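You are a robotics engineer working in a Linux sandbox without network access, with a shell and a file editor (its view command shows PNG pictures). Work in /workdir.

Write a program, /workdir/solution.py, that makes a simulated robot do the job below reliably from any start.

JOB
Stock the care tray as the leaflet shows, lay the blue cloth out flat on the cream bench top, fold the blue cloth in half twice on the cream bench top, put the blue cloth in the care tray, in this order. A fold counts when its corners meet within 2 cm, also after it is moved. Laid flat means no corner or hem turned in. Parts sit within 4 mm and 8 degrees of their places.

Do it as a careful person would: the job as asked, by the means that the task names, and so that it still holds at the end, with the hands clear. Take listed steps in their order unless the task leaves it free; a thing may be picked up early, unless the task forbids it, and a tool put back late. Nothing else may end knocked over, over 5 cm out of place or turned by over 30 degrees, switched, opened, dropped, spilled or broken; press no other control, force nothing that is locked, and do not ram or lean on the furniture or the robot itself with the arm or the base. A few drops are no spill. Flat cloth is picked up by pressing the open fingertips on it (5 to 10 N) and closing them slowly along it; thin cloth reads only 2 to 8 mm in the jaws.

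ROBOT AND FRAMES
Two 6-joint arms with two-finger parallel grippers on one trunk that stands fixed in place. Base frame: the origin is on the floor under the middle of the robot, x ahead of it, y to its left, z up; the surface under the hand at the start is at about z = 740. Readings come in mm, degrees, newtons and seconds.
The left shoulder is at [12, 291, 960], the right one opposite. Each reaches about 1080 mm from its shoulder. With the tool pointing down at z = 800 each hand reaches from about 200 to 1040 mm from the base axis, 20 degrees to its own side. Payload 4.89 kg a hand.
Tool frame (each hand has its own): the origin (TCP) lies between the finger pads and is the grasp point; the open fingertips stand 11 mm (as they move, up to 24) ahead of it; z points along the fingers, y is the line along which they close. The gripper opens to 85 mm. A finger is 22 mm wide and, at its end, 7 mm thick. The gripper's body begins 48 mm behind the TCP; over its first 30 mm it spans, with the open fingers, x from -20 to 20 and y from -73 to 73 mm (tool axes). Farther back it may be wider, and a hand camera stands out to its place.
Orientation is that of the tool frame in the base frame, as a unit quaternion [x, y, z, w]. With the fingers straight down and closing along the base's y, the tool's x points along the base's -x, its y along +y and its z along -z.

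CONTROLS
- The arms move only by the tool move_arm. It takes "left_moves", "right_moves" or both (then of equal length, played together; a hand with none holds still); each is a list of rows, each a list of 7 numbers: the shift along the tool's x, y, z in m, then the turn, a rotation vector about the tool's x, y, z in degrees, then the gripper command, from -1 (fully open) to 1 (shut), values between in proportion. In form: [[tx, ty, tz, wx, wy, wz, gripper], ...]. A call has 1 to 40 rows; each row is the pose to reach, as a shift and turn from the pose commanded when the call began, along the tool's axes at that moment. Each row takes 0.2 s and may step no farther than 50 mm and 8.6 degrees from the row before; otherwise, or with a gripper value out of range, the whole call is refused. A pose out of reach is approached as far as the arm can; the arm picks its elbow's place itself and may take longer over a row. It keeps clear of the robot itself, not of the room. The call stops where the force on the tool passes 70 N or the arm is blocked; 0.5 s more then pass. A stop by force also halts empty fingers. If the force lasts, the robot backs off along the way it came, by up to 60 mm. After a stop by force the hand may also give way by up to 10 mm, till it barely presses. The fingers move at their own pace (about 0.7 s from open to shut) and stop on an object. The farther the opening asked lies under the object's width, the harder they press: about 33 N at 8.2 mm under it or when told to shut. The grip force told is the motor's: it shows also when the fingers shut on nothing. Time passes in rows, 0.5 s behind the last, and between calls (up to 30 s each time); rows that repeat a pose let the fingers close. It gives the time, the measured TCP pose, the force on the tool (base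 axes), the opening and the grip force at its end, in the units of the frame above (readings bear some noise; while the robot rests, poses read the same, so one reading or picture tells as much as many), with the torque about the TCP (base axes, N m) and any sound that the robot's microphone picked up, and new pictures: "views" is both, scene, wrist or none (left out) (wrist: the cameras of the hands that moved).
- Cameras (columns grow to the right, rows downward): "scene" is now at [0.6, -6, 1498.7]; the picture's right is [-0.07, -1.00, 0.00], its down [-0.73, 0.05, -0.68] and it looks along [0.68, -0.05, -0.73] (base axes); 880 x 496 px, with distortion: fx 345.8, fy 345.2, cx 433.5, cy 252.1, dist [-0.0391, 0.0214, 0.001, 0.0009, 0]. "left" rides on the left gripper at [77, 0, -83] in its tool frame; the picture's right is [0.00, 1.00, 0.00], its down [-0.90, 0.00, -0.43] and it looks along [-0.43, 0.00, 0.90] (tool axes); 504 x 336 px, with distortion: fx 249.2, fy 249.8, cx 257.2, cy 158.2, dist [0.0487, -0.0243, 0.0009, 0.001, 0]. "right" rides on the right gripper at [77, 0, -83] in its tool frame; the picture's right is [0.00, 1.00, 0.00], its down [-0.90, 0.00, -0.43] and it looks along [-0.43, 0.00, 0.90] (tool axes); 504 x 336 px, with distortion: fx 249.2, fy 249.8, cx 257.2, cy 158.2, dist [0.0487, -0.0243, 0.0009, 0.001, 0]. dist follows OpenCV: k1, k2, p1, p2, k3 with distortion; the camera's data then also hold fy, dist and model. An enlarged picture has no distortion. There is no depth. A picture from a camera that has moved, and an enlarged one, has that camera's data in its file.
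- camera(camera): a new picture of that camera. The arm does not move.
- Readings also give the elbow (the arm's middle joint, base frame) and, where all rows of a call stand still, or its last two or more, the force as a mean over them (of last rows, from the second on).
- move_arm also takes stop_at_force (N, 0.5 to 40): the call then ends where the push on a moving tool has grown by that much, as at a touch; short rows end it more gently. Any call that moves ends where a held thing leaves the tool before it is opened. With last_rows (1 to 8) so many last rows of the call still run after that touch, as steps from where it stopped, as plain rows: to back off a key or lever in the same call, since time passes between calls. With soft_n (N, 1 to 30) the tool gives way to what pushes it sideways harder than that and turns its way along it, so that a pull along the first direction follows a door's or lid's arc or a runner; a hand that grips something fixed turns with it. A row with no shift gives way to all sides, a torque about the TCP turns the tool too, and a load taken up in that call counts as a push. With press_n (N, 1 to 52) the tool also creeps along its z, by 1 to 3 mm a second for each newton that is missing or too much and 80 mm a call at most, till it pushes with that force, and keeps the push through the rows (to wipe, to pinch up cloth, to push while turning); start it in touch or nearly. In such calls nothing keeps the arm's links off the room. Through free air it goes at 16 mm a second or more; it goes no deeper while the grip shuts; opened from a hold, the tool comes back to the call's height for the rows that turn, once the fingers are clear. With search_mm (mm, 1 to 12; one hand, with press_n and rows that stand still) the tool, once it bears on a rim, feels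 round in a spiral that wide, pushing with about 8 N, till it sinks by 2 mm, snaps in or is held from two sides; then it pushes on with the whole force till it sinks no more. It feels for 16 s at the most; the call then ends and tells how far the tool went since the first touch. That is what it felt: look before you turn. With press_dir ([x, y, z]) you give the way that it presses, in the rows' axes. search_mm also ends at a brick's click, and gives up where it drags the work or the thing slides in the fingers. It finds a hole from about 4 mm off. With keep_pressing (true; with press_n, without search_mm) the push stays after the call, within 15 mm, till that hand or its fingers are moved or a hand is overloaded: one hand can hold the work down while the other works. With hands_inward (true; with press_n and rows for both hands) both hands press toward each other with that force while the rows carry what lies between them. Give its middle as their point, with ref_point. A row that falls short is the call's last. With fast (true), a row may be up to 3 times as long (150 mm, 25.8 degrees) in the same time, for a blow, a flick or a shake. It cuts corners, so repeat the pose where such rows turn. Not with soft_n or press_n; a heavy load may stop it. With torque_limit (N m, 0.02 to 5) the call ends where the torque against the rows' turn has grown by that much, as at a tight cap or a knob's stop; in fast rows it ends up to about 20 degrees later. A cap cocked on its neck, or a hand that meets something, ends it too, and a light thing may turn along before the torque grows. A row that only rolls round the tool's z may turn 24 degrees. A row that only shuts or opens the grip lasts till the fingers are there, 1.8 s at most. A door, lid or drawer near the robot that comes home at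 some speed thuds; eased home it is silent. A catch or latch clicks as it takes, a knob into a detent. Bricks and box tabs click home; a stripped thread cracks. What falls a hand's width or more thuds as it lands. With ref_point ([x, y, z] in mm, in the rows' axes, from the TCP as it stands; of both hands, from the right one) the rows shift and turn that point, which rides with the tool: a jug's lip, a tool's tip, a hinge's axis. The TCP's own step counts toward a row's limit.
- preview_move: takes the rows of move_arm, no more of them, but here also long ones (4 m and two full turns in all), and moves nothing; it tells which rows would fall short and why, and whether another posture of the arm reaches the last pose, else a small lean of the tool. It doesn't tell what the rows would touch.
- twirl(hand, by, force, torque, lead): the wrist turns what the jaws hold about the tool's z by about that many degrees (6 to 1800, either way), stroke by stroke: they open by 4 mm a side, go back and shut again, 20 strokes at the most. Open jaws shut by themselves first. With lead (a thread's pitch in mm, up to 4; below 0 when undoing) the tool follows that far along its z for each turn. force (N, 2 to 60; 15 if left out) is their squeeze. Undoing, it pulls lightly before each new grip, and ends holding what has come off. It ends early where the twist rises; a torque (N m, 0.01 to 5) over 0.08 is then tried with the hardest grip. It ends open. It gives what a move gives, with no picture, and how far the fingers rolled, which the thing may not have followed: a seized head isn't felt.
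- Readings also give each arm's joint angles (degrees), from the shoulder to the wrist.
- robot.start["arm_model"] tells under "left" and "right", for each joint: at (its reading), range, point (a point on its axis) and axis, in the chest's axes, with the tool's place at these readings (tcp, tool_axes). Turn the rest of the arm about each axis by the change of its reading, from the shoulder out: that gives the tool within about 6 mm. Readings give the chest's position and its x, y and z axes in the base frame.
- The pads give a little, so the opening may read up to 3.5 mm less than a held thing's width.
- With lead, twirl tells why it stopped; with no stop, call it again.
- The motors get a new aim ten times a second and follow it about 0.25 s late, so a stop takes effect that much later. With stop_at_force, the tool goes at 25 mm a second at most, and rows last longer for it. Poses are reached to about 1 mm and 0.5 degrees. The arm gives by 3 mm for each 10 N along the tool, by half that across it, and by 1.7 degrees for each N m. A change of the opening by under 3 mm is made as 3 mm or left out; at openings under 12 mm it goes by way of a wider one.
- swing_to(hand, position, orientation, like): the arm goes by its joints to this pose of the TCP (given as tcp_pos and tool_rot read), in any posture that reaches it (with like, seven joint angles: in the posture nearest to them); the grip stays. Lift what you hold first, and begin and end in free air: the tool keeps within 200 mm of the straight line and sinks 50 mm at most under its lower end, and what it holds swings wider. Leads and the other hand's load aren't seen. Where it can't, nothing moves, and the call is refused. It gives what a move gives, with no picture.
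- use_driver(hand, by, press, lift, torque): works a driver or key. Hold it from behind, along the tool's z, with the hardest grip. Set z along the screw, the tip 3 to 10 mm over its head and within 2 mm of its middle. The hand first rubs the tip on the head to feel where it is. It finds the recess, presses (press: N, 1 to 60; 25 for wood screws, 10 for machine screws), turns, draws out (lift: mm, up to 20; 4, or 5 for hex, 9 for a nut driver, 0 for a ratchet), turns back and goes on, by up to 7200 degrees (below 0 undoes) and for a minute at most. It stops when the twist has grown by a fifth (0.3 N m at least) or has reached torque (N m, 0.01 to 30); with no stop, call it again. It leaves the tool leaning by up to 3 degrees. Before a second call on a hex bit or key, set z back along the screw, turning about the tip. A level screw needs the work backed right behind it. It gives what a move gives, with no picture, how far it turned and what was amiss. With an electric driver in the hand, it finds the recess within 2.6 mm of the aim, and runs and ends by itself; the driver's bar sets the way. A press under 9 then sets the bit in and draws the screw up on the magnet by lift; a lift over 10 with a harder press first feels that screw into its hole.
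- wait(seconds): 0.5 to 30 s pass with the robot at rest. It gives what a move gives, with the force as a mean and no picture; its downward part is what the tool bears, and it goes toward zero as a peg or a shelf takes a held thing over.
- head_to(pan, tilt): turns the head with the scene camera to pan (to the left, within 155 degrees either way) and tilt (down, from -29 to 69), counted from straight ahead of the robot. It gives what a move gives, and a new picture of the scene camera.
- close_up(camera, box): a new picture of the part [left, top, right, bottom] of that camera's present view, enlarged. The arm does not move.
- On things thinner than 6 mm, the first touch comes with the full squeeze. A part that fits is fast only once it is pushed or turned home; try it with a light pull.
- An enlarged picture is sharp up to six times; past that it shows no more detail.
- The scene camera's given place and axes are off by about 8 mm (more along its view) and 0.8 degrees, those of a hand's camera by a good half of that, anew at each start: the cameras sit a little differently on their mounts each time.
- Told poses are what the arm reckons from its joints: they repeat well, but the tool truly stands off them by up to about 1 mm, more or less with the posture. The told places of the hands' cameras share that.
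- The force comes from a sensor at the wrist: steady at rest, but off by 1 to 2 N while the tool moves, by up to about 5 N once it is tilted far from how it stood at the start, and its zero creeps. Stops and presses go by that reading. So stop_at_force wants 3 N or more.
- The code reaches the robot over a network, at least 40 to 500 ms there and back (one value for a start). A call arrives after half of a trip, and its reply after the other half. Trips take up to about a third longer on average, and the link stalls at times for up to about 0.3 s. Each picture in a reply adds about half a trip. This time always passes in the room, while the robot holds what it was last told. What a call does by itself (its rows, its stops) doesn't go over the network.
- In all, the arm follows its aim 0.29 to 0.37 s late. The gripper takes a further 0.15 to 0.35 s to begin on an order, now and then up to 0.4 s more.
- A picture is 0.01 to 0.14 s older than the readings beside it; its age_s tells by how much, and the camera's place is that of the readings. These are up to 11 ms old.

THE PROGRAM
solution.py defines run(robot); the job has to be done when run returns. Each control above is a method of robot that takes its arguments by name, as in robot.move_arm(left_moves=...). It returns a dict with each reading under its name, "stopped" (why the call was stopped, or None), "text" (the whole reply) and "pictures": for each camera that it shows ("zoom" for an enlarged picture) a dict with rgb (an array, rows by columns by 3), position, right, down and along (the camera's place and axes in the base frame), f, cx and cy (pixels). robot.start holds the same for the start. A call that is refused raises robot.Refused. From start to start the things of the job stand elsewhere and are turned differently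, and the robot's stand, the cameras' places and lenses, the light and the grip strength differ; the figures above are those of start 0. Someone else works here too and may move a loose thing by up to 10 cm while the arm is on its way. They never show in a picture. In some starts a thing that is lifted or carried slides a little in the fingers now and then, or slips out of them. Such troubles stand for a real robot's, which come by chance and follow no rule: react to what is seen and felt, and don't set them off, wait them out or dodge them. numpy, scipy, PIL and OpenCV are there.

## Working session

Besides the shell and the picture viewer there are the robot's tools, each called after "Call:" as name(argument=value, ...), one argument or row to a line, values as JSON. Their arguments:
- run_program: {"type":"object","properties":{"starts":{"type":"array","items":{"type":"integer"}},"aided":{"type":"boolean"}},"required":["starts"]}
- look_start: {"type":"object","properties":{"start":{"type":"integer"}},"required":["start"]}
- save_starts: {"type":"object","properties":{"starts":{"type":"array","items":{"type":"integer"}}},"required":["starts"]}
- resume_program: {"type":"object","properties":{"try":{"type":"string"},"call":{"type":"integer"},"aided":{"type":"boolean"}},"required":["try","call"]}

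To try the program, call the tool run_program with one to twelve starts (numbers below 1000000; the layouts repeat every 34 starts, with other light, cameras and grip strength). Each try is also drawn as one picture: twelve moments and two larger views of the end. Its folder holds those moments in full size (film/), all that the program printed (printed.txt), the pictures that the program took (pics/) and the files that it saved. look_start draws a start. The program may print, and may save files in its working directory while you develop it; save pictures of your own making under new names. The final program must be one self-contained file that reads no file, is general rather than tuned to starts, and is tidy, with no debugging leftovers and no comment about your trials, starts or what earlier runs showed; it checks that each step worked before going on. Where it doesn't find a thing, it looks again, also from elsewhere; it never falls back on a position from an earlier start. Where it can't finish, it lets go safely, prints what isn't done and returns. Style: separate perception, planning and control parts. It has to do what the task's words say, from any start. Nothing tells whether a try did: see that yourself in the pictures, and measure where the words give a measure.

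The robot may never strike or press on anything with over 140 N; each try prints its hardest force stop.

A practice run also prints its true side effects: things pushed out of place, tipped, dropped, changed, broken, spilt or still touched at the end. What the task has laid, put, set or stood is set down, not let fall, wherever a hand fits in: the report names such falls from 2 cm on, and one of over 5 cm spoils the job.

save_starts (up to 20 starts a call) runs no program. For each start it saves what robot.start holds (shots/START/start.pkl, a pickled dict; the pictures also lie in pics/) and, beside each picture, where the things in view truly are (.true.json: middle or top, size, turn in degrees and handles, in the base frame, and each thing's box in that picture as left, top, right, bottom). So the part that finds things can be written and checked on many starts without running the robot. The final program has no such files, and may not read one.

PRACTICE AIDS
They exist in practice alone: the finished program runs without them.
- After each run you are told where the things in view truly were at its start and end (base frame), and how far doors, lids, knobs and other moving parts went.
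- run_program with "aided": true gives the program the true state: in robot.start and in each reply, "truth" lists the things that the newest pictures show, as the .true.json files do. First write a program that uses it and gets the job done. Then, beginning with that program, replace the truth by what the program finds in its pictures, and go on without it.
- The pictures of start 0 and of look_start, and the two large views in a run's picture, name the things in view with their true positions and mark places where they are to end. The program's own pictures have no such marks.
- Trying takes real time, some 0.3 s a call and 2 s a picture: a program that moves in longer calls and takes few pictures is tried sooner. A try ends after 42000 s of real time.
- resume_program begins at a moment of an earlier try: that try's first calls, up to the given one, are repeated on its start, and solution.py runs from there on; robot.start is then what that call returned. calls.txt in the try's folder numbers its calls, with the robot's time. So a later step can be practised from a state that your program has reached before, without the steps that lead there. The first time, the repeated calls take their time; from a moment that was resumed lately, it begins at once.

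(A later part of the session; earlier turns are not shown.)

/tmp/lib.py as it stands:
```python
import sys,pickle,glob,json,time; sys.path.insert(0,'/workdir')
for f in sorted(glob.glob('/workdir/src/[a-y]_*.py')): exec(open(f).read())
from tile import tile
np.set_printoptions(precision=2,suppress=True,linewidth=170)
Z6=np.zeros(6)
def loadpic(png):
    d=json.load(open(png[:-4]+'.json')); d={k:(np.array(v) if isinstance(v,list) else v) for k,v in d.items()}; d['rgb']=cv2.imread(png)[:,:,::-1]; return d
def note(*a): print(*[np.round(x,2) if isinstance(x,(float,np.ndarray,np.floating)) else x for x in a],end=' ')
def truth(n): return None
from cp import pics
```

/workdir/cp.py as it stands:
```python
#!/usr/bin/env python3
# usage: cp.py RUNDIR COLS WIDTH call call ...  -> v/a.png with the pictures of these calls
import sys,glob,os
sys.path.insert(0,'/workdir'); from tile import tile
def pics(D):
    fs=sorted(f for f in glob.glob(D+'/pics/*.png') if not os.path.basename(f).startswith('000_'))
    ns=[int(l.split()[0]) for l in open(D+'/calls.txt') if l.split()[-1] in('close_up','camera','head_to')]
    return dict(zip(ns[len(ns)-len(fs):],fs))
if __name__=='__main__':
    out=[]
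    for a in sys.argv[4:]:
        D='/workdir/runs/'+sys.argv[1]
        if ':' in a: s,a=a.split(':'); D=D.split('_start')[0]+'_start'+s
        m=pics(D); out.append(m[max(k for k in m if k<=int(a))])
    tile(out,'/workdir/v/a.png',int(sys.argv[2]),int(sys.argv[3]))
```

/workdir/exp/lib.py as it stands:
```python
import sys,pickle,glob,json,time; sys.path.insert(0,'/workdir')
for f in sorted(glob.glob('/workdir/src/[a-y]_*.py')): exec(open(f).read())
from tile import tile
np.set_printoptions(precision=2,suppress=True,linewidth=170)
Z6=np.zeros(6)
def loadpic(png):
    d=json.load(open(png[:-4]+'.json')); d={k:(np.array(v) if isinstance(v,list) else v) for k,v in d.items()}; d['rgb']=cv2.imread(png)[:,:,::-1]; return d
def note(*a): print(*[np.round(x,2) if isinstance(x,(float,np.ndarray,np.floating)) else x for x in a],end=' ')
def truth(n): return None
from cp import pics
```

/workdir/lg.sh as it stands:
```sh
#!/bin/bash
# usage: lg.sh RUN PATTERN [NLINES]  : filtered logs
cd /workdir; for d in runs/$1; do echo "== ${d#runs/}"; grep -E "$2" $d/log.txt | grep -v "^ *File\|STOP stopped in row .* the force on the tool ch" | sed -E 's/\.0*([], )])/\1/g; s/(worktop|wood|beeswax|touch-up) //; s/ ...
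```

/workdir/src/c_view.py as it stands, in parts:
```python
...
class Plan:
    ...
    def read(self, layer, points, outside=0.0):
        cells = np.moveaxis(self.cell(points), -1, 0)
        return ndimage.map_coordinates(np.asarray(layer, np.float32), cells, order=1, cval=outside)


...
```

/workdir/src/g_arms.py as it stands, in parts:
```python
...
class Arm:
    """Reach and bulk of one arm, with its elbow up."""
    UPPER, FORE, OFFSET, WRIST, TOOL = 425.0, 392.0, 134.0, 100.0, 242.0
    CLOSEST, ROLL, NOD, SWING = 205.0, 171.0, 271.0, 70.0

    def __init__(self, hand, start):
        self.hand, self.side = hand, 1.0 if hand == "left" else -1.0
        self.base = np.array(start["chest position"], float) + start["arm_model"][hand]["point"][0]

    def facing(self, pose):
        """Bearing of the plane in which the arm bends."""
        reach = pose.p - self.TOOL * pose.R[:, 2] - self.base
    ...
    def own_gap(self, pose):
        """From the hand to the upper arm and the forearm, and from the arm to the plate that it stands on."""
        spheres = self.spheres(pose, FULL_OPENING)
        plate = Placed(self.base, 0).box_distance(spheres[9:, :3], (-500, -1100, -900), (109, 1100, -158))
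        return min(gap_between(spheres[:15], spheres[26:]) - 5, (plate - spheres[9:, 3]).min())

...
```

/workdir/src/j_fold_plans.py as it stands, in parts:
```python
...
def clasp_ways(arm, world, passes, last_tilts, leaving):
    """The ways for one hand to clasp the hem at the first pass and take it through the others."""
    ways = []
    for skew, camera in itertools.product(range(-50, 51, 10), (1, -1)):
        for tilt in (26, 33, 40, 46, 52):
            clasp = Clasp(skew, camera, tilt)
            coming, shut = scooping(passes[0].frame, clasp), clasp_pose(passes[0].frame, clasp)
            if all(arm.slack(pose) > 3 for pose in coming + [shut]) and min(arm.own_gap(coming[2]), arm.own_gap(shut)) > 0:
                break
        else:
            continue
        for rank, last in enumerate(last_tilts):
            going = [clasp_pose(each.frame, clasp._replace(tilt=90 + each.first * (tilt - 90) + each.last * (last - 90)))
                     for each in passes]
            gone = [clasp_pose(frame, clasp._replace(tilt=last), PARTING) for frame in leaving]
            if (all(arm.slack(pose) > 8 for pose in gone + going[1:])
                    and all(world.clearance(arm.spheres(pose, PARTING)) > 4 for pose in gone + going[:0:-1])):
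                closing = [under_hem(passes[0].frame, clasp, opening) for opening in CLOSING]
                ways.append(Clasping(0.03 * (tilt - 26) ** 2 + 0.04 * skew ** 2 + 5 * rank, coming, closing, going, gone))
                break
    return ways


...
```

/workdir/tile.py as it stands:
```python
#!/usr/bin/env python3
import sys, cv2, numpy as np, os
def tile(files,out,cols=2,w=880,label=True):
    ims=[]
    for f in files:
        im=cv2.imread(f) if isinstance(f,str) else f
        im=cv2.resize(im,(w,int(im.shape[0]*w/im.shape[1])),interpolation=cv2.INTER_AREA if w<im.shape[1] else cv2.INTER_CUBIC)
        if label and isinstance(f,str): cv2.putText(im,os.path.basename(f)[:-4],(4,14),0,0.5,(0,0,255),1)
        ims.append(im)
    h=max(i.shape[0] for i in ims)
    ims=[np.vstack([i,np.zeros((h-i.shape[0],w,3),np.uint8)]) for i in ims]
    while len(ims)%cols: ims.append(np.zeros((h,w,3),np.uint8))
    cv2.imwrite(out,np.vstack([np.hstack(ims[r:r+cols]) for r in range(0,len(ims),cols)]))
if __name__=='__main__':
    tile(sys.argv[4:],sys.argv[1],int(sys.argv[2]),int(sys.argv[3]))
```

```bash
cd /workdir && cat src/p_stock.py
```

```text
# ======================================================================================
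# The steps of the job
# ======================================================================================

class Survey:
    """Finds the things and keeps the world up to date."""

    def __init__(self, control):
        self.control, self.world, self.references = control, control.world, {}

    def reference(self, view):
        if view.camera not in self.references:
            self.references[view.camera] = bench_colour(view)
        return bench_colour_in(view, self.references[view.camera])

    def first_look(self):
        control, world = self.control, self.world
        control.rest()
        world.bench = find_bench(control.turn_head((720, 0, BENCH_Z)))
        view = control.turn_head(world.bench.point(250, -100))
        world.leaflet = find_leaflet(view, world.bench, self.reference(view))
        self.find_tray()
        self.calibrate()
        view = control.look("scene")
        world.bench = find_bench(view)
        world.leaflet = find_leaflet(view, world.bench, self.reference(view))

    def find_tray(self):
        """From the head, and from other angles of the head if it is not seen at once."""
        control, world = self.control, self.world
        for aside in (None, -300, 300):
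            view = control.look("scene") if aside is None else control.turn_head(world.bench.point(250, aside))
            rough = spot_tray(view, world.bench, self.reference(view))
            if rough is None:
                continue
            close = control.enlarge(view, rough.centre, 200)
            if not world.empty_holes():
                yaw = rough.yaw if abs(wrap(rough.yaw - world.tray.yaw)) < 90 else rough.yaw + 180
                world.tray = Tray(rough.centre, yaw)
                return
            score, tray = max((match_holes(close, Tray(rough.centre, rough.yaw + turn), world.empty_holes(), 25, 7)
                               for turn in (0, 180)), key=lambda match: match[0])
            if score > 0.3:
                world.tray = fit_tray([close], [tray], world.empty_holes(), control.mounts)[0]
                return
        raise Trouble("the care tray was not found")

    def calibrate(self):
        """Finds how the cameras sit on their mounts from several views of the tray."""
        control, world = self.control, self.world
        tray, views, guesses = world.tray, [], []
        corners = [tray.point(u, v, 35) for u in (-155, 155) for v in (-112, 112)]
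        for hand in HANDS:
            arm = control.arms[hand]
            target = tray.point(45, 0, 35)
            facing = bearing(target - arm.base)
            for turn, distance, sight in ((-85, 290, (-18, 0)), (-40, 400, (-15, 20)), (0, 250, (-18, 0)),
                                          (0, 430, (-30, 0)), (40, 400, (-15, -20)), (85, 290, (-18, 0))):
                pose = arm.viewpoint(target, distance, facing + turn, sight)
                if pose is None or pose.p[2] < BENCH_Z + 150 or control.travel(hand, pose, FULL_OPENING):
                    continue
                whole = control.look(hand)
                view = control.enlarge(whole, corners, 12)
                score, guess = match_holes(view, tray, LEAFLET_ORDER, 40, 4)
                if score > 0.3:
                    views.append(view)
                    guesses.append(guess)
                if distance > 420 or hand not in self.references:
                    self.references[hand] = bench_colour(whole)
            control.rest([hand])
        cameras = [hand for hand in HANDS if sum(view.camera == hand for view in views) >= 2]
        if not cameras:
            raise Trouble("the hand cameras did not see the care tray")
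        world.tray, control.mounts, _ = fit_tray(views, guesses, LEAFLET_ORDER, control.mounts, cameras)
        close = control.look_closely("scene", corners, 20)
        guess = match_holes(close, tray, LEAFLET_ORDER, 25, 4)[1]
        control.mounts = fit_tray([close], [guess], LEAFLET_ORDER, control.mounts, ["scene"], world.tray)[1]

    def spot_items(self, view, kinds, plan):
        """Notes those of the kinds that the view shows upright on the bench."""
        for kind in kinds:
            score, item = spot_item(view, self.reference(view), kind, self.world.resting_places(plan, kind))
            if score > 0.5:
                self.world.items[kind] = item

    def find_items(self):
        """Looks over the bench round the tray from the head."""
        control, world = self.control, self.world
        whole = control.look("scene")
        cloth = spot_cloth(whole, self.reference(whole), world.bench)
        world.heap = None if cloth is None else cloth[::15] + UP * 5
        middle = world.bench.local(world.tray.centre)[1]
        corners = [world.bench.point(u, middle + v, z) for u in (0, 560) for v in (-560, 260) for z in (0, 110)]
        view = control.enlarge(whole, corners)
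        self.spot_items(view, world.empty_holes(), Plan(np.min(corners, 0), np.max(corners, 0), BENCH_Z, 3.5))

    def overlook(self, target, distance=380, sights=(-25, -5)):
        """Brings a hand's camera over the target. Returns that hand, or None."""
        control = self.control
        for hand in sorted(HANDS, key=lambda hand: apart(control.arms[hand].base, target)):
            arm = control.arms[hand]
            for sight in sights:
                pose = arm.viewpoint(target, distance, bearing(target - arm.base), (sight, 0))
                if pose:
                    control.rest([OTHER[hand]])
                    if not control.travel(hand, pose, FULL_OPENING):
                        return hand
        return None

    def search(self, kind, last_seen):
        """Looks for an item, upright or lying: first where it was last, then all over the bench."""
        control, world = self.control, self.world
        across = world.bench.local(world.tray.centre)[1]
        targets = [world.bench.point(u, across + v) for v in (-270, 0, -500, 230) for u in (350, 140)]
        for target in ([] if last_seen is None else [at(last_seen, BENCH_Z)]) + targets:
            hand = world.bench.inset(target) > -100 and self.overlook(target)
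            if not hand:
                continue
            whole, found = control.look(hand), []
            places = world.resting_places(Plan.around(target, 210, BENCH_Z, 3.5), kind, True)
            for axes in ((UP,), [heading(yaw) for yaw in range(0, 360, 15)]):
                score, guess = spot_item(whole, self.reference(whole), kind, places, axes)
                note("search", kind.name, score, guess and (guess.foot, guess.axis))
                if score > 0.25:
                    found.append(self.measure(hand, guess, 12, whole)[1:])
            item, share = max(found, key=lambda each: each[1], default=(None, 0))
            if share > 0.72:
                world.items[kind] = item
                return item
        return None

    def measure(self, hand, known, search, whole=None):
        """Measures an item within search of its known place. Returns the view, the item or None, and the share seen."""
        control, kind = self.control, known.kind
        view = control.enlarge(whole or control.look(hand), [known.foot, known.foot + known.axis * kind.height],
                               search + kind.radius)
        places = self.world.resting_places(Plan.around(middle_of(known), search, BENCH_Z, 1.5), kind, True)
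        axes = [UP] if upright(known) else [heading(bearing(known.axis) + turn) for turn in range(-12, 13, 4)]
        item, share = locate_item(view, self.reference(view), kind, places, axes, known)
        t = truth(kind.name)
        note("measure", kind.name, share, item and (item.foot, item.axis), t and item and middle_of(item) - t["centre"])
        if item and upright(item):
            item = Item(kind, at(item.foot, BENCH_Z + self.world.tray.support(item.foot)), UP)
        return view, item if share > 0.52 else None, share

    def check_tray(self, hand):
        """Measures the tray again from a hand near it, also if it has been moved. False if it is not seen."""
        control, world = self.control, self.world
        whole, empty = control.look(hand), world.empty_holes()
        for guess in (world.tray, None):
            guess = guess or match_holes(whole, world.tray, empty, 120, 20)[1]
            view = control.enlarge(whole, [guess.point(u, v, 30) for u in (40, 155) for v in (-112, 112)], 10)
            tray, _, share = fit_tray([view], [guess], empty, control.mounts)
            t = truth("care tray")
            note("tray", share, tray.point(105, 0) - world.tray.point(105, 0), tray.yaw, t and (tray.centre - t["centre"], t["yaw"]))
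            if share > 0.15:
                world.tray = tray
                return True
        return False

    def watch_tray(self, view):
        """Finds the stocked tray anew if the view shows that it has been moved. True if it had to."""
        control, world = self.control, self.world
        if tray_unmoved(view, self.reference(view), world.tray):
            return False
        control.rest()
        self.find_tray()
        hand = self.overlook(world.tray.centre, 420, (-8, -25))
        if hand:
            above = control.look(hand)
            world.tray = match_border(above, self.reference(above), world.tray)
        t = truth("care tray"); note("TRAY ANEW", world.tray.centre, world.tray.yaw, t and (t["centre"], t["yaw"]))
        return True


class Handling:
    """Takes, carries and puts down the items."""

    def __init__(self, control, survey):
        self.control, self.survey, self.world = control, survey, control.world
        self.skin, self.last_seen = None, {}

    def take(self, hand, item, pose_for):
        """Grips an item, measured once more from over it; pose_for gives the hand's pose for the item."""
        control, kind = self.control, item.kind
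        pose = pose_for(item)
        rise = max(kind.height * item.axis[2] + item.foot[2] - pose.p[2], 0) + 45
        if control.travel(hand, Pose(pose.p + UP * rise, pose.R), open_for(kind)):
            return False
        del self.world.items[kind]
        self.last_seen[kind] = item.foot
        _, seen, _ = self.survey.measure(hand, item, 20)
        if not seen or apart(seen.foot, item.foot) > 12:
            return False
        pose = pose_for(seen)
        control.move({hand: [Pose(pose.p + UP * (rise - 15), pose.R)]})
        if not control.move({hand: [pose]}, 15, stop_at_force=8):
            control.move({hand: [pose]})
            if self.close_on(hand, seen):
                self.skin = item_skin(self.look_at_load(hand), control.carried(hand))
                return True
        self.let_go(hand, kind)
        return False

    def close_on(self, hand, item):
        control = self.control
        control.grip([hand], 2 * item.kind.radius - 9)
        note("grip", control.opening(hand), control.state[hand + "_grip_force"])
        pose = control.pose(hand)
        control.loads[hand] = Item(item.kind, pose.R.T @ (item.foot - pose.p) * (1, 0, 1), pose.R.T @ item.axis)
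        return self.gripping(hand)

    def gripping(self, hand):
        control = self.control
        return (abs(control.opening(hand) - 2 * control.loads[hand].kind.radius + 1) < 3.5
                and control.state[hand + "_grip_force"] > 8)

    def look_at_load(self, hand):
        item = self.control.carried(hand)
        ends = [item.foot - item.axis * 35, item.foot + item.axis * item.kind.height]
        return self.control.look_closely(hand, ends, item.kind.radius + 8)

    def check_load(self, hand):
        """Looks how far the held item has slid in the fingers. None if it is gone."""
        control, load = self.control, self.control.loads[hand]
        self.last_seen[load.kind] = control.carried(hand).foot
        if not self.gripping(hand):
            note("LOST", control.opening(hand))
            return None
        slide = item_slide(self.look_at_load(hand), control.carried(hand), self.skin)
        t, known = truth(load.kind.name), control.carried(hand)
        if abs(slide) > 2: note(" held", slide, "true", t and (control.pose(hand).R.T @ (t["centre"] - middle_of(known)), t["tilt"], t["yaw"]))
        if abs(slide) > 2:
            control.loads[hand] = Item(load.kind, load.foot - slide * load.axis, load.axis)
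        return slide

    def carry(self, hand, goal):
        """Lifts the held item and takes it to the pose that goal gives. False if it is no longer held well."""
        control = self.control
        stopped = control.lift([hand], max(20.0, BENCH_Z + Tray.RIM + 14 - control.carried(hand).foot[2]), 15)
        slide = self.check_load(hand)
        if stopped or slide is None or slide > 12:
            return False
        stopped = control.travel(hand, goal(), pace=28)
        slide = self.check_load(hand)
        if stopped and slide is not None:
            stopped = control.travel(hand, goal(), pace=28)
        return slide is not None and not stopped

    def holding_over(self, hand, foot, axes):
        """The hand's pose that has the held item's foot at that place."""
        return Pose(foot - axes @ self.control.loads[hand].foot, axes)

    def put_down(self, hand):
        """Lowers what the hand holds till it rests, and lets go."""
        control = self.control
        item, now = control.carried(hand), control.pose(hand)
        self.last_seen[item.kind] = item.foot
        if self.gripping(hand):
            drop = item.foot[2] - BENCH_Z - (0 if upright(item) else item.kind.radius)
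            control.move({hand: [Pose(now.p - UP * (drop + 4), now.R)]}, 6, stop_at_force=4)
        self.let_go(hand, item.kind)

    def let_go(self, hand, kind):
        self.control.grip([hand], open_for(kind))
        self.control.loads[hand] = None
        self.control.lift([hand], kind.height - kind.hold + 50)

    def take_upright(self, item, grasp):
        return self.take(grasp.hand, item, lambda seen: grasp_pose(seen.kind, seen.foot, grasp.yaw, grasp.pitch))

    def relay(self, item):
        """Moves an item that no hand can take to its hole from where it stands."""
        plan = plan_relay(self.control.arms, self.world, item)
        note("relay", plan)
        if plan:
            grasp, place = plan
            self.control.rest([OTHER[grasp.hand]])
            if self.take_upright(item, grasp):
                axes = tool_axes(grasp.seat_yaw, grasp.pitch)
                self.carry(grasp.hand, lambda: self.holding_over(grasp.hand, place + UP * 30, axes))
                self.put_down(grasp.hand)

    def right(self, item):
        """Stands a lying item up, or at least lays it where it can be stood up."""
        plan = plan_righting(self.control.arms, self.world, item)
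        note("righting", plan and (plan[0], plan[1].p, plan[1].R[:, 2], plan[2].p, plan[2].R[:, 2]))
        if plan is None:
            del self.world.items[item.kind]
            return
        hand, take, put = plan
        pitch = math.degrees(math.asin(-take.R[2, 0]))
        self.control.rest([OTHER[hand]])
        if self.take(hand, item, lambda seen: lying_grasp(
                seen, yaw_of(take.R) + wrap(bearing(seen.axis) - bearing(item.axis)), pitch)):
            self.carry(hand, lambda: Pose(put.p + UP * 40, put.R))
            self.put_down(hand)


class Stocking(Handling):
    """Puts the items into their holes in the leaflet's order."""

    def run(self):
        self.survey.find_items()
        for kind in self.world.empty_holes():
            if kind not in self.world.items:
                self.survey.search(kind, None)
        for kind in self.world.empty_holes():
            if not any(self.attempt(kind) for _ in range(9)):
                raise Trouble(f"the {kind.name} is not in its hole")

    def attempt(self, kind):
        control, world = self.control, self.world
        item = world.items.get(kind) or self.survey.search(kind, self.last_seen.get(kind))
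        if not item:
            raise Trouble(f"the {kind.name} was not found")
        if not upright(item):
            self.right(item)
            return False
        seat = world.tray.hole(kind, Tray.FLOOR)
        plans = plan_grasps(control.arms, world, item, seat)
        if not plans:
            self.relay(item)
            return False
        hand = plans[0].hand
        control.rest([OTHER[hand]])
        label = self.inspect(hand, kind)
        if kind not in world.items:
            return False
        turn = None if label is None else wrap(world.tray.yaw - 90 - label)
        plans = plan_grasps({hand: control.arms[hand]}, world, world.items[kind], seat, turn)
        if not plans or not self.take_upright(world.items[kind], plans[0]) or not self.seat(kind, plans[0]):
            return False
        if turn is not None:
            self.turn_label(kind, wrap(turn - (plans[0].seat_yaw - plans[0].yaw)))
        if not self.is_seated(hand, kind):
            world.stocked.remove(kind)
            self.last_seen[kind] = seat
        return kind in world.stocked

    def inspect(self, hand, kind):
        """Looks at an item and its neighbours from near by. Returns the bearing of its label, if it has one."""
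        control, world = self.control, self.world
        arm, sightings, label = control.arms[hand], [], None
        self.last_seen[kind] = foot = world.items[kind].foot
        for turn, sight in ((0, (-28, 0)), (0, (-5, 36)), (0, (-5, -36)), (70, (-5, 36)), (-70, (-5, -36))):
            pose = arm.viewpoint(foot + UP * 35, 290, bearing(foot - arm.base) + turn, sight)
            if pose is None or control.travel(hand, pose, FULL_OPENING):
                continue
            whole = control.look(hand)
            self.survey.spot_items(whole, world.empty_holes(), Plan.around(foot, 160, BENCH_Z, 2.5))
            view, item, share = self.survey.measure(hand, world.items[kind], 20, whole)
            if item:
                sightings = [each for each in sightings if apart(each[1].foot, item.foot) < 15] + [(share, item, view)]
                item = world.items[kind] = max(sightings, key=lambda each: each[0])[1]
                foot = item.foot
                if kind.label:
                    label = label_bearing(sum(label_votes(view, self.survey.reference(view), item)
                                              for _, _, view in sightings))
            if (item and (label is not None or not kind.label)) or (not sightings and sight[1]):
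                break
        if not sightings:
            del world.items[kind]
        note("label", label, truth(kind.name) and (truth(kind.name)["yaw"] - 90) % 360)
        return label

    def seat(self, kind, grasp):
        control, world, hand = self.control, self.world, grasp.hand
        axes = tool_axes(grasp.seat_yaw, grasp.pitch)

        def over(height):
            return self.holding_over(hand, world.tray.hole(kind, height), axes)

        if self.carry(hand, lambda: over(Tray.RIM + 14)):
            for attempt in range(3):
                self.survey.check_tray(hand)
                if apart(control.pose(hand).p, over(0).p) > 10 and control.travel(hand, over(Tray.RIM + 14), pace=28):
                    break
                for _ in range(2):
                    control.move({hand: [over(Tray.BLOCK_TOP + 4)]}, 15)
                control.move({hand: [over(Tray.FLOOR - 3)]}, 4, stop_at_force=5)
                note("down", control.pose(hand).p - over(Tray.FLOOR).p, control.force(hand))
                if attempt and control.pose(hand).p[2] > over(Tray.FLOOR + 8).p[2]:
                    control.play({hand: [control.pose(hand)] * 3}, press_n=8, search_mm=5,
                                 press_dir=(axes.T @ -UP).tolist())
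                    note("spiral", control.pose(hand).p - over(Tray.FLOOR).p, control.force(hand))
                if control.pose(hand).p[2] < over(Tray.FLOOR + 8).p[2]:
                    world.stocked.append(kind)
                    self.let_go(hand, kind)
                    return True
                control.lift([hand], 20)
                if self.check_load(hand) is None:
                    break
            if self.gripping(hand):
                place = world.roomy_places(control.pose(hand).p, kind)[0]
                control.travel(hand, self.holding_over(hand, place + UP * 30, axes), pace=28)
        self.put_down(hand)
        return False

    def is_seated(self, hand, kind):
        seated = Item(kind, self.world.tray.hole(kind, Tray.FLOOR), UP)
        view = self.control.look_closely(hand, [seated.foot, seated.foot + UP * kind.height], kind.radius + 15)
        item, share = fit_item(view, seated, (1, 1, 3), 0.7, BENCH_Z + Tray.BLOCK_TOP + 3)
        good = share > 0.55 and norm(item.foot - seated.foot) < 5.5
        if not good or share < 0.75: note("seated", share, item.foot - seated.foot, item.axis)
        return good

    def turn_label(self, kind, turn):
        """Turns a seated item in its hole, stroke by stroke, till its label faces as the tray's does."""
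        control, world = self.control, self.world
        seat = world.tray.hole(kind, Tray.FLOOR)
        for _ in range(4):
            stroke = abs(turn) > 4 and plan_stroke(control.arms, world, kind, turn)
            if not stroke:
                return
            hand, pitch, first, last = stroke
            note("stroke", stroke)
            control.rest([OTHER[hand]])
            if control.travel(hand, grasp_pose(kind, seat, first, pitch, kind.height - kind.hold + 35), open_for(kind)):
                return
            if not control.move({hand: [grasp_pose(kind, seat, first, pitch)]}, 15, stop_at_force=8):
                control.grip([hand], 2 * kind.radius - 5)
                count = math.ceil(abs(last - first) / 7.5)
                poses = [grasp_pose(kind, seat, yaw, pitch, 2) for yaw in np.linspace(first, last, count + 1)]
                control.play({hand: poses + [grasp_pose(kind, seat, last, pitch)]})
                turn -= last - first
            self.let_go(hand, kind)
```

```bash
cd /workdir && W=200 ./lg.sh '056_start*' 'GAP|hang|down \[\[|at \[|CLASP|clasped' | cut -c1-220 | head -150; cat exp/t_plan.py
```

```text
== 056_start12
497 #299 GAP shifted ((270 [270,-0,0]) (290 [-1,-290,8])) sil [289,267,291,294] [289,265,291,293] 4.28 0.97
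518 #310 GAP shifted ((288 [-4,-288,8]) (291 [1,291,1])) sil [291,289,290,290] [288,290,286,293] 3.24 1.01
543 #324 CLASP 5 [[-15,344],[-16,59],[277,66],[274,353]] true [[-17,55,-4],[274,68,10],[276,355,2],[-18,345,-4]]
== 056_start13
648 #360 GAP shifted ((277 [-277,15,1]) (287 [-287,13,1])) sil [288,272,293,286] [284,274,289,282] 6.78 0.97
673 #374 CLASP 10 [[-15,314],[-12,33],[269,31],[270,313]] true [[-15,29,-11],[273,28,1],[271,315,5],[-19,318,-9]]
694 #383 clasped ((1.80 1.72) (1.80 3.41)) [[-19,29,13],[273,29,1],[270,315,5],[-21,314,13]]
702 #388 down [[248,29,29],[281,29,1],[274,314,3],[258,307,31]]
716 #394 GAP fold ((13 [10,-5,7]) (9 [1,-2,9])) sil [287,136,300,140] [283,141,297,143] 9.68 0.49
716 #394 at [[296,29,10],[295,31,1],[271,316,1],[281,311,8]]
745 #405 GAP shifted ((14 [-6,-11,6]) (10 [-5,3,8])) sil [139,302,143,281] [141,305,140,279] 7.44 0.50
770 #419 CLASP 19 [[-14,168],[-17,30],[274,34],[286,173]] true [[-19,30,8],[-13,27,-5],[278,44,1],[272,33,7]]
792 #428 clasped ((2.10 1.59) (2.40 3.94)) [[-18,29,12],[-13,27,9],[278,44,1],[272,33,7]]
800 #433 down [[252,40,27],[252,37,23],[282,44,1],[278,33,1]]
813 #439 GAP fold 17 [2,3,0,1] [[-5,-11,0],[7,-8,1],[-4,-11,13]] sil [150,148,148,143] [146,150,149,134] 4.58 0.26
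813 #439 at [[291,34,2],[280,31,14],[284,42,1],[279,31,1]]
841 #450 GAP shifted 17 [2,3,0,1] [[-11,5,0],[-8,-7,1],[-11,4,12]] sil [149,145,147,153] [151,143,144,146] 3.65 0.27
867 #464 CLASP 14.2 [[-18,166],[-16,18],[128,20],[121,171]] true [[-18,15,-3],[-23,28,8],[-11,23,-3],[-21,28,-5]]
888 #473 clasped ((3.10 3.10) (3.80 3.24)) [[-20,18,12],[-23,30,16],[-12,26,8],[-22,31,13]]
895 #476 PIC 476 hang [[-0,-73,-6],[1,-61,-2],[-1,-65,-14],[-1,-60,-4]]
900 #479 PIC 479 hang [[0,-72,-7],[2,-59,-1],[2,-63,-13],[-0,-59,-3]]
912 #485 GAP stow 26 [2,0,3,1] [[17,-13,2],[-1,5,6],[14,-1,12]] sil [145,143,160,163] [143,140,142,156] 14.3 0.28
== 056_start14
502 #315 GAP shifted ((289 [-9,-289,4]) (286 [286,-4,4])) sil [283,292,291,291] [287,291,287,285] 7.29 1.00
524 #329 CLASP 15.8 [[-17,328],[-13,45],[270,39],[274,326]] true [[-19,329,2],[-14,40,-6],[271,37,4],[277,327,1]]
542 #338 clasped ((1.60 1.75) (1.60 2.05)) [[-15,330,15],[-13,42,15],[270,37,5],[276,327,1]]
550 #343 down [[264,325,29],[256,34,28],[275,35,1],[276,327,1]]
562 #349 GAP fold ((8 [7,-1,3]) (4 [2,0,4])) sil [293,147,298,141] [292,141,299,137] 6.01 0.51
562 #349 at [[284,326,4],[277,36,5],[275,36,1],[277,327,1]]
590 #360 GAP shifted ((4 [0,-2,4]) (7 [-1,-7,1])) sil [147,298,145,289] [141,304,139,288] 7.08 0.51
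616 #377 CLASP 15.8 [[-18,184],[-17,45],[275,40],[285,180]] true [[275,36,2],[-17,44,5],[-16,45,-1],[277,44,1]]
635 #386 clasped ((2.10 1.24) (2.30 4.69)) [[275,36,2],[-16,46,19],[-10,46,13],[276,43,1]]
642 #391 down [[278,36,4],[261,38,29],[259,37,24],[279,43,1]]
654 #397 GAP fold 12 [0,3,1,2] [[1,7,0],[4,-1,2],[-4,-1,7]] sil [154,146,154,147] [147,140,152,145] 5.49 0.27
654 #397 at [[282,37,1],[286,36,3],[278,36,8],[283,44,1]]
680 #408 GAP shifted 12 [0,3,1,2] [[7,-1,0],[-2,-3,2],[-1,5,7]] sil [148,149,149,156] [140,152,146,152] 5.29 0.27
701 #422 CLASP 27.5 [[-17,200],[-18,54],[133,55],[134,196]] true [[-16,56,-4],[-19,53,-1],[-19,60,4],[-9,55,-3]]
719 #431 clasped ((5.50 6.06) (3.90 3.62)) [[-14,58,14],[-16,54,17],[-16,61,18],[-8,57,8]]
727 #434 PIC 434 hang [[-0,-72,-8],[0,-76,-5],[2,-69,-4],[-1,-73,-15]]
731 #437 PIC 437 hang [[2,-72,-9],[2,-76,-6],[2,-69,-5],[4,-73,-17]]
743 #443 GAP stow 12 [0,3,1,2] [[-3,3,0],[4,-5,3],[7,1,7]] sil [145,149,151,154] [143,144,143,151] 5.90 0.27
== 056_start15
514 #342 GAP shifted ((284 [-9,-284,8]) (285 [-285,-7,3])) sil [287,289,291,292] [283,291,286,288] 3.62 1.00
535 #356 CLASP 53.9 [[-18,-360],[-29,-641],[262,-645],[274,-360]] true [[-32,-641,5],[-21,-354,-6],[274,-357,4],[259,-642,13]]
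== 056_start16
== 056_start17
507 #311 GAP shifted ((281 [281,4,2]) (291 [-291,-1,6])) sil [291,280,294,291] [292,280,290,285] 2.99 1.00
530 #322 CLASP 30 [[-12,328],[-16,45],[270,54],[272,343]] true [[-17,43,-5],[-13,331,-11],[273,345,4],[274,55,1]]
== 056_start18
515 #331 GAP shifted ((283 [-283,9,12]) (286 [286,-14,5])) sil [286,286,293,286] [290,278,289,285] 4.11 0.99
537 #345 CLASP 84.8 [[-21,314],[-17,32],[273,26],[266,311]] true [[-22,315,3],[270,313,1],[273,24,5],[-19,30,-4]]
555 #354 clasped ((2.30 2.27) (1.60 1.76)) [[-16,318,16],[270,313,1],[273,24,5],[-13,31,14]]
561 #359 down [[257,310,31],[273,312,1],[278,23,4],[255,23,25]]
573 #365 GAP fold ((7 [7,-2,0]) (9 [-2,3,8])) sil [289,146,300,141] [289,139,302,141] 6.34 0.51
573 #365 at [[279,311,1],[272,313,1],[284,23,5],[282,26,13]]
601 #376 GAP shifted ((9 [2,4,8]) (6 [-1,-6,0])) sil [146,301,142,288] [137,306,140,287] 5.10 0.51
626 #390 CLASP 37 [[-16,183],[-16,47],[276,41],[288,177]] true [[277,36,1],[278,43,1],[-14,42,-8],[-16,46,4]]
650 #402 clasped ((2.30 4.21) (2 2.72)) [[273,39,1],[274,46,1],[-15,42,11],[-15,45,12]]
657 #407 down [[277,40,1],[276,47,1],[254,41,27],[254,45,26]]
668 #413 GAP fold 10 [0,1,3,2] [[-1,7,0],[1,6,1],[-3,2,8]] sil [146,149,150,150] [143,151,147,144] 3.55 0.27
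668 #413 at [[277,39,1],[276,46,1],[274,41,9],[278,45,2]]
693 #424 GAP shifted 10 [0,1,3,2] [[7,1,0],[6,-1,1],[1,5,7]] sil [146,148,149,152] [147,144,145,151] 2.49 0.27
716 #438 CLASP 41.3 [[-17,184],[-14,42],[134,42],[127,189]] true [[-16,39,-5],[-10,40,-5],[-17,44,6],[-12,38,0]]
734 #447 clasped ((3.50 9) (3.90 2.83)) [[-16,41,13],[-10,41,8],[-16,45,14],[-12,39,12]]
741 #450 PIC 450 hang [[0,-72,-7],[-0,-71,-13],[1,-67,-6],[0,-73,-11]]
745 #453 PIC 453 hang [[2,-71,-10],[3,-70,-15],[3,-66,-10],[4,-72,-13]]
755 #459 GAP stow 13 [0,1,3,2] [[2,1,0],[13,-2,2],[10,4,8]] sil [141,148,150,159] [139,145,145,158] 4.61 0.27
== 056_start19
606 #343 GAP shifted ((278 [-278,-0,0]) (292 [-16,-292,0])) sil [287,277,293,293] [290,273,288,293] 5 0.99
632 #357 CLASP 52.3 [[-13,358],[-8,73],[277,78],[268,367]] true [[-10,70,-13],[-15,361,-9],[271,370,1],[279,77,2]]
== 056_start20
385 #265 GAP shifted ((290 [290,-13,1]) (291 [-2,-291,3])) sil [286,288,295,292] [289,288,292,293] 4.40 1.01
410 #279 CLASP 48.3 [[-17,303],[-6,15],[277,6],[276,295]] true [[276,4,6],[-10,12,-14],[-19,305,-4],[277,296,3]]
== 056_start21
649 #369 GAP shifted ((288 [4,-288,8]) (290 [-290,-4,4])) sil [288,292,288,289] [288,292,289,288] 3.15 1.00
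672 #383 CLASP 9 [[-18,333],[-17,45],[272,46],[276,336]] true [[-19,46,7],[272,45,5],[278,338,1],[-19,334,-1]]
692 #392 clasped ((1.70 1.01) (1.70 1.37)) [[-11,45,10],[272,45,5],[277,339,1],[-18,332,13]]
700 #397 down [[255,47,21],[272,46,5],[290,337,3],[265,337,29]]
714 #403 GAP fold ((9 [-6,-1,7]) (10 [1,2,10])) sil [292,146,299,142] [294,143,301,140] 3 0.51
714 #403 at [[272,48,11],[271,46,1],[292,337,1],[286,336,8]]
740 #414 GAP shifted ((10 [1,-1,10]) (8 [-1,5,6])) sil [146,297,145,290] [138,300,142,290] 5.45 0.51
764 #428 CLASP 14 [[-17,177],[-19,39],[276,30],[283,169]] true [[-18,36,8],[-17,36,-1],[276,26,1],[275,31,7]]
783 #437 clasped ((2.10 2.32) (2.10 1.27)) [[-16,36,12],[-13,37,10],[275,27,1],[274,32,7]]
791 #442 down [[255,27,26],[255,29,24],[283,27,1],[282,32,10]]
804 #448 GAP fold 12 [2,0,3,1] [[-1,-1,2],[2,4,2],[-9,-0,6]] sil [149,148,150,150] [141,151,148,145] 5.92 0.27
804 #448 at [[285,29,3],[277,30,7],[286,30,1],[288,34,3]]
832 #459 GAP shifted 12 [2,0,3,1] [[-1,1,1],[5,-1,1],[-0,9,6]] sil [146,151,148,150] [147,145,144,146] 4.12 0.27
853 #470 CLASP 14.8 [[-17,188],[-18,46],[126,40],[128,188]] true [[-19,45,-0],[-19,52,5],[-18,44,-1],[-13,42,1]]
872 #479 clasped ((3.10 5.72) (3.10 4.12)) [[-18,47,15],[-17,54,15],[-16,45,13],[-12,44,12]]
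880 #482 PIC 482 hang [[1,-72,-4],[2,-64,-6],[0,-74,-7],[0,-75,-11]]
884 #485 PIC 485 hang [[1,-72,-5],[3,-64,-6],[1,-73,-8],[2,-75,-11]]
897 #491 GAP stow 24 [2,3,0,1] [[12,-4,13],[9,-2,14],[12,7,19]] sil [143,153,148,161] [138,144,143,156] 4.72 0.27
== 056_start22
591 #356 GAP shifted ((286 [286,-14,0]) (291 [5,291,0])) sil [288,292,294,288] [289,290,288,282] 3.39 1.01
614 #370 CLASP 80.3 [[-18,342],[-11,57],[268,50],[274,336]] true [[-19,344,-3],[277,338,2],[270,47,2],[-15,55,-10]]
634 #379 clasped ((1.70 5.19) (1.70 3.13)) [[-18,340,18],[275,339,2],[270,47,2],[-13,53,11]]
641 #384 down [[261,335,29],[281,339,2],[269,47,2],[249,46,23]]
654 #390 GAP fold ((7 [0,-2,7]) (12 [3,3,11])) sil [292,147,299,141] [291,144,300,143] 4.89 0.51
654 #390 at [[282,337,8],[282,339,1],[277,47,1],[280,50,12]]
683 #401 GAP shifted ((11 [1,0,11]) (7 [-2,1,7])) sil [146,297,144,291] [142,298,141,291] 2.52 0.51
706 #415 CLASP 45.3 [[-17,183],[-18,44],[277,36],[280,176]] true [[274,34,8],[277,34,1],[-17,44,-5],[-18,42,7]]
726 #424 clasped ((2.40 6.15) (2.40 3.54)) [[271,37,8],[273,36,1],[-16,46,10],[-17,47,11]]
733 #429 down [[272,39,7],[274,38,1],[251,42,26],[252,44,27]]
745 #435 GAP fold 9 [1,0,3,2] [[-1,1,1],[3,5,1],[2,4,8]] sil [145,149,151,147] [142,151,150,147] 4.15 0.26
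745 #435 at [[272,37,2],[273,36,1],[275,40,9],[276,41,2]]
794 #446 GAP shifted 8 [1,0,3,2] [[1,1,1],[5,-2,1],[4,-1,7]] sil [151,150,149,151] [150,150,148,146] 2.88 0.27
817 #460 CLASP 32 [[-20,174],[-19,30],[127,23],[130,172]] true [[-22,32,-5],[-17,31,-14],[-21,29,3],[-17,28,-3]]
839 #469 clasped ((4.10 8.67) (4.10 2.07)) [[-20,33,15],[-20,32,14],[-19,31,17],[-17,29,14]]
846 #472 PIC 472 hang [[-1,-65,-3],[-2,-65,-3],[0,-66,-5],[-0,-68,-6]]
850 #475 PIC 475 hang [[0,-65,-4],[-1,-66,-5],[1,-67,-6],[1,-69,-8]]
861 #481 GAP stow 19 [1,3,0,2] [[17,-8,1],[2,0,4],[17,-7,6]] sil [142,147,153,164] [139,142,142,161] 9.08 0.27
== 056_start23
494 #339 GAP shifted ((286 [-286,3,12]) (288 [288,-8,0])) sil [291,284,290,292] [289,282,289,284] 3.63 1.00
516 #353 CLASP 9 [[-19,335],[-12,51],[272,45],[269,331]] true [[-22,335,4],[272,333,1],[274,41,1],[-15,46,-9]]
exec(open('/workdir/exp/lib.py').read()); note=lambda *a: None
from multiprocessing import Pool
WS=pickle.load(open('exp/worlds.pkl','rb')); st=pickle.load(open('shots/0/start.pkl','rb')); arms={h:Arm(h,st) for h in HANDS}
SEED=int(sys.argv[1])
def world(s):
    w=World(); W=WS[s]; w.bench,w.tray,w.leaflet,site=Bench(*W[0]),Tray(*W[1]),Leaflet(*W[2]),Placed(*W[3]); w.stocked=list(LEAFLET_ORDER)
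    if SEED:
        rng=np.random.default_rng(SEED*100+s)
        while True:
            t=Tray(w.tray.centre+heading(rng.uniform(0,360))*rng.uniform(50,100),w.tray.yaw+rng.uniform(-10,10))
            C=np.array([t.point(u,v,20) for u in(-155,155) for v in(-112,112)])
            if w.bench.inset(C).min()>5 and w.leaflet.distance(C).min()>5: break
        w.tray=t; site=plan_site(arms,w)
    return w,site
def one(s):
    w,site=world(s); b=w.bench; txt='%2d'%s
    if not site: return txt+' NOSITE'
    C=np.array([site.point(u*145,v*145) for u,v in((-1,1),(-1,-1),(1,-1),(1,1))]); way=1 if site.centre[1]>w.tray.centre[1] else -1
    for wd,ln,pl in((290,290,plan_fold),(145,290,plan_fold),(145,145,plan_stowing)):
        t=time.time(); L=plan_lanes(arms,w,C.mean(0),wd,ln,pl); t1=time.time()-t
        if not L: return txt+' | NOLANE'
        t=time.time(); sh=plan_shift(arms,w,C,L[0]); t2=time.time()-t
        C=lane_corners(b,L[0],wd,ln); p=pl(arms,w,C)
        d=' '.join('%.0f/%.0f'%(math.degrees(math.asin(q[0].R[:,2]@b.axes[1])),math.degrees(math.acos(abs(q[0].R[2,1])))) for q in p.going.values())
        txt+=' | n%d m%.0f sh%s c%.0f %s t%.0f+%.0f'%(len(L),things_margin(w,np.linspace(C,np.roll(C,1,0),8)).min(),'%.0f'%sh[0] if sh else 'NONE',p.cost,d,t1,t2)
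        C[:2]+=b.axes[0]*145; C=np.roll(C,-way,0)
    return txt
if __name__=='__main__':
    print('\n'.join(Pool(2).map(one,[int(a) for a in sys.argv[2:]] or range(34),1)))
```

```bash
cd /workdir && cat > ed.py <<'E'
def sub(f,a,b,n=1):
    p='/workdir/src/'+f+'.py'; s=open(p).read(); assert s.count(a)>=1 and (n!=1 or s.count(a)==1),(f,s.count(a),a); open(p,'w').write(s.replace(a,b))
def cut(f,a,b,new):
    p='/workdir/src/'+f+'.py'; s=open(p).read(); i=s.index(a); j=s.index(b,i) if b else len(s); open(p,'w').write(s[:i]+new+s[j:])
E
python3 - <<'E'
from ed import *
sub('g_arms','205.0, 171.0, 271.0, 70.0','205.0, 171.0, 169.0, 70.0')
sub('j_fold_plans','min(arm.own_gap(coming[2]), arm.own_gap(shut)) > 0','min(arm.own_gap(coming[2]), arm.own_gap(coming[3]), arm.own_gap(shut)) > 4')
E
cat exp/lib.py | head -20; time python3 exp/t_plan.py 0
```

```text
import sys,pickle,glob,json,time; sys.path.insert(0,'/workdir')
for f in sorted(glob.glob('/workdir/src/[a-y]_*.py')): exec(open(f).read())
from tile import tile
np.set_printoptions(precision=2,suppress=True,linewidth=170)
Z6=np.zeros(6)
def loadpic(png):
    d=json.load(open(png[:-4]+'.json')); d={k:(np.array(v) if isinstance(v,list) else v) for k,v in d.items()}; d['rgb']=cv2.imread(png)[:,:,::-1]; return d
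def note(*a): print(*[np.round(x,2) if isinstance(x,(float,np.ndarray,np.floating)) else x for x in a],end=' ')
def truth(n): return None
from cp import pics
 0 | n4 m44 sh1 c22 10/46 0/40 t1+0 | n4 m45 sh23 c16 -10/40 0/40 t2+0 | n4 m44 sh33 c27 -10/40 0/40 t2+0
 1 | n4 m47 sh16 c22 10/46 -0/40 t1+0 | n4 m48 sh23 c16 -0/40 10/40 t2+0 | n4 m49 sh33 c26 -0/40 10/40 t2+0
 2 | n4 m42 sh22 c53 30/40 0/40 t1+0 | n4 m30 sh23 c23 0/46 0/40 t1+0 | n4 m30 sh33 c29 0/46 0/40 t2+0
 3 | n4 m37 sh30 c63 -30/46 10/33 t1+0 | n4 m26 sh33 c77 20/52 30/26 t1+0 | n4 m40 sh53 c130 -50/46 -0/33 t1+0
 4 | n4 m40 sh22 c58 30/46 10/33 t1+0 | n4 m53 sh33 c26 10/46 10/33 t1+0 | n4 m52 sh33 c33 10/46 10/33 t2+0
 5 | n4 m41 sh22 c53 30/40 0/40 t1+0 | n4 m42 sh24 c23 0/46 0/40 t1+0 | n4 m38 sh33 c39 10/40 20/33 t2+0
 6 | n4 m46 sh22 c15 10/40 0/26 t1+0 | n4 m47 sh23 c6 0/33 0/26 t1+0 | n4 m47 sh33 c12 0/33 0/26 t2+0
 7 | n4 m42 sh16 c6 -0/33 -0/26 t2+0 | n4 m42 sh23 c9 -10/26 -0/26 t2+0 | n4 m48 sh33 c15 -10/26 -0/26 t2+0
 8 | n4 m47 sh29 c10 10/33 -0/26 t1+0 | n4 m48 sh23 c9 -0/26 10/26 t1+0 | n4 m48 sh33 c14 -0/26 10/26 t2+0
 9 | n4 m41 sh22 c19 10/40 10/26 t1+0 | n4 m41 sh23 c10 0/33 10/26 t1+0 | n4 m51 sh33 c13 0/33 0/26 t2+0
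10 | n4 m29 sh22 c58 30/46 10/40 t1+0 | n4 m30 sh23 c22 0/46 10/40 t1+0 | n4 m39 sh33 c29 0/46 0/40 t2+0
11 | n4 m41 sh22 c53 30/40 0/40 t1+0 | n4 m53 sh24 c26 10/46 10/33 t1+0 | n4 m51 sh33 c33 10/46 10/33 t2+0
12 | n4 m44 sh29 c10 10/33 -0/26 t1+0 | n4 m45 sh23 c9 -0/26 10/26 t1+0 | n4 m45 sh33 c30 -20/33 -0/26 t2+0
13 | n4 m47 sh32 c14 10/33 10/26 t1+0 | n4 m59 sh23 c9 0/26 10/26 t1+0 | n4 m49 sh33 c14 0/26 10/26 t2+0
14 | n4 m49 sh1 c22 10/46 -0/40 t1+0 | n4 m50 sh23 c18 -0/46 -0/40 t2+0 | n4 m50 sh33 c34 -10/46 -0/40 t2+0
15 | n3 m23 sh1 c38 10/40 -20/46 t1+0 | n4 m46 sh24 c26 10/40 10/46 t2+0 | n4 m54 sh33 c39 10/40 10/46 t2+0
16 | n4 m31 sh22 c19 10/40 10/26 t1+0 | n4 m43 sh24 c10 0/33 10/26 t1+0 | n4 m43 sh33 c12 0/33 0/26 t2+0
17 | n4 m26 sh22 c38 20/46 0/26 t1+0 | n4 m39 sh34 c16 0/40 0/26 t1+0 | n4 m50 sh40 c18 0/40 0/26 t2+0
18 | n4 m16 sh22 c67 30/52 -0/40 t1+0 | n4 m39 sh24 c39 10/52 10/40 t1+0 | n4 m52 sh33 c46 10/52 10/40 t2+0
19 | n4 m37 sh22 c48 30/40 0/33 t1+0 | n4 m37 sh24 c18 0/46 0/33 t1+0 | n4 m37 sh33 c26 0/46 0/33 t2+0
20 | n4 m19 sh22 c59 30/46 -0/40 t1+0 | n4 m44 sh24 c33 10/46 20/33 t1+0 | n4 m28 sh33 c29 -0/46 -0/40 t2+0
21 | n4 m44 sh32 c10 0/33 10/26 t1+0 | n4 m45 sh23 c14 0/26 10/26 t1+0 | n4 m49 sh33 c15 -10/26 0/26 t2+0
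22 | n4 m32 sh22 c67 30/52 10/33 t1+0 | n4 m33 sh24 c26 10/46 10/33 t1+0 | n4 m33 sh33 c32 10/46 10/33 t18+0
23 | n4 m48 sh22 c15 10/40 0/26 t1+0 | n4 m49 sh23 c6 0/33 0/26 t1+0 | n4 m49 sh33 c11 0/33 0/26 t2+0
24 | n4 m22 sh22 c32 20/40 10/40 t1+0 | n4 m47 sh24 c23 0/46 0/40 t1+0 | n4 m49 sh33 c28 0/46 0/40 t2+0
25 | n4 m52 sh22 c20 10/40 0/26 t1+0 | n4 m40 sh23 c11 0/33 0/26 t1+0 | n4 m50 sh40 c13 0/33 0/26 t2+0
26 | n4 m46 sh22 c59 30/46 0/40 t1+0 | n4 m47 sh24 c23 0/46 0/40 t1+0 | n4 m50 sh33 c28 0/46 0/40 t2+0
27 | n4 m29 sh30 c36 20/40 10/26 t1+0 | n4 m29 sh33 c20 0/40 10/26 t1+0 | n4 m48 sh56 c25 10/40 10/26 t1+0
28 | n4 m25 sh22 c15 10/40 0/26 t1+0 | n4 m38 sh24 c10 0/33 10/26 t1+0 | n4 m49 sh33 c13 0/33 0/26 t2+0
29 | n4 m44 sh22 c85 40/40 10/40 t1+0 | n4 m33 sh23 c39 10/52 10/40 t1+0 | n4 m40 sh33 c45 10/52 10/40 t27+0
30 | n4 m35 sh16 c12 -0/40 -0/40 t1+0 | n4 m48 sh23 c11 -0/40 10/33 t2+0 | n4 m49 sh33 c21 -0/40 10/33 t2+0
31 | n4 m50 sh32 c11 0/40 0/26 t1+0 | n4 m51 sh23 c9 0/26 10/26 t1+0 | n4 m49 sh33 c16 0/26 10/26 t2+0
32 | n4 m42 sh22 c59 30/46 0/40 t1+0 | n4 m42 sh23 c23 0/46 0/40 t1+0 | n4 m50 sh33 c29 0/46 0/40 t2+0
33 | n4 m24 sh21 c42 20/52 -0/40 t1+0 | n4 m48 sh24 c18 -0/46 -0/40 t1+0 | n4 m49 sh33 c28 -0/46 -0/40 t2+0
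real	2m3.749s
user	4m1.488s
sys	0m0.113s
```

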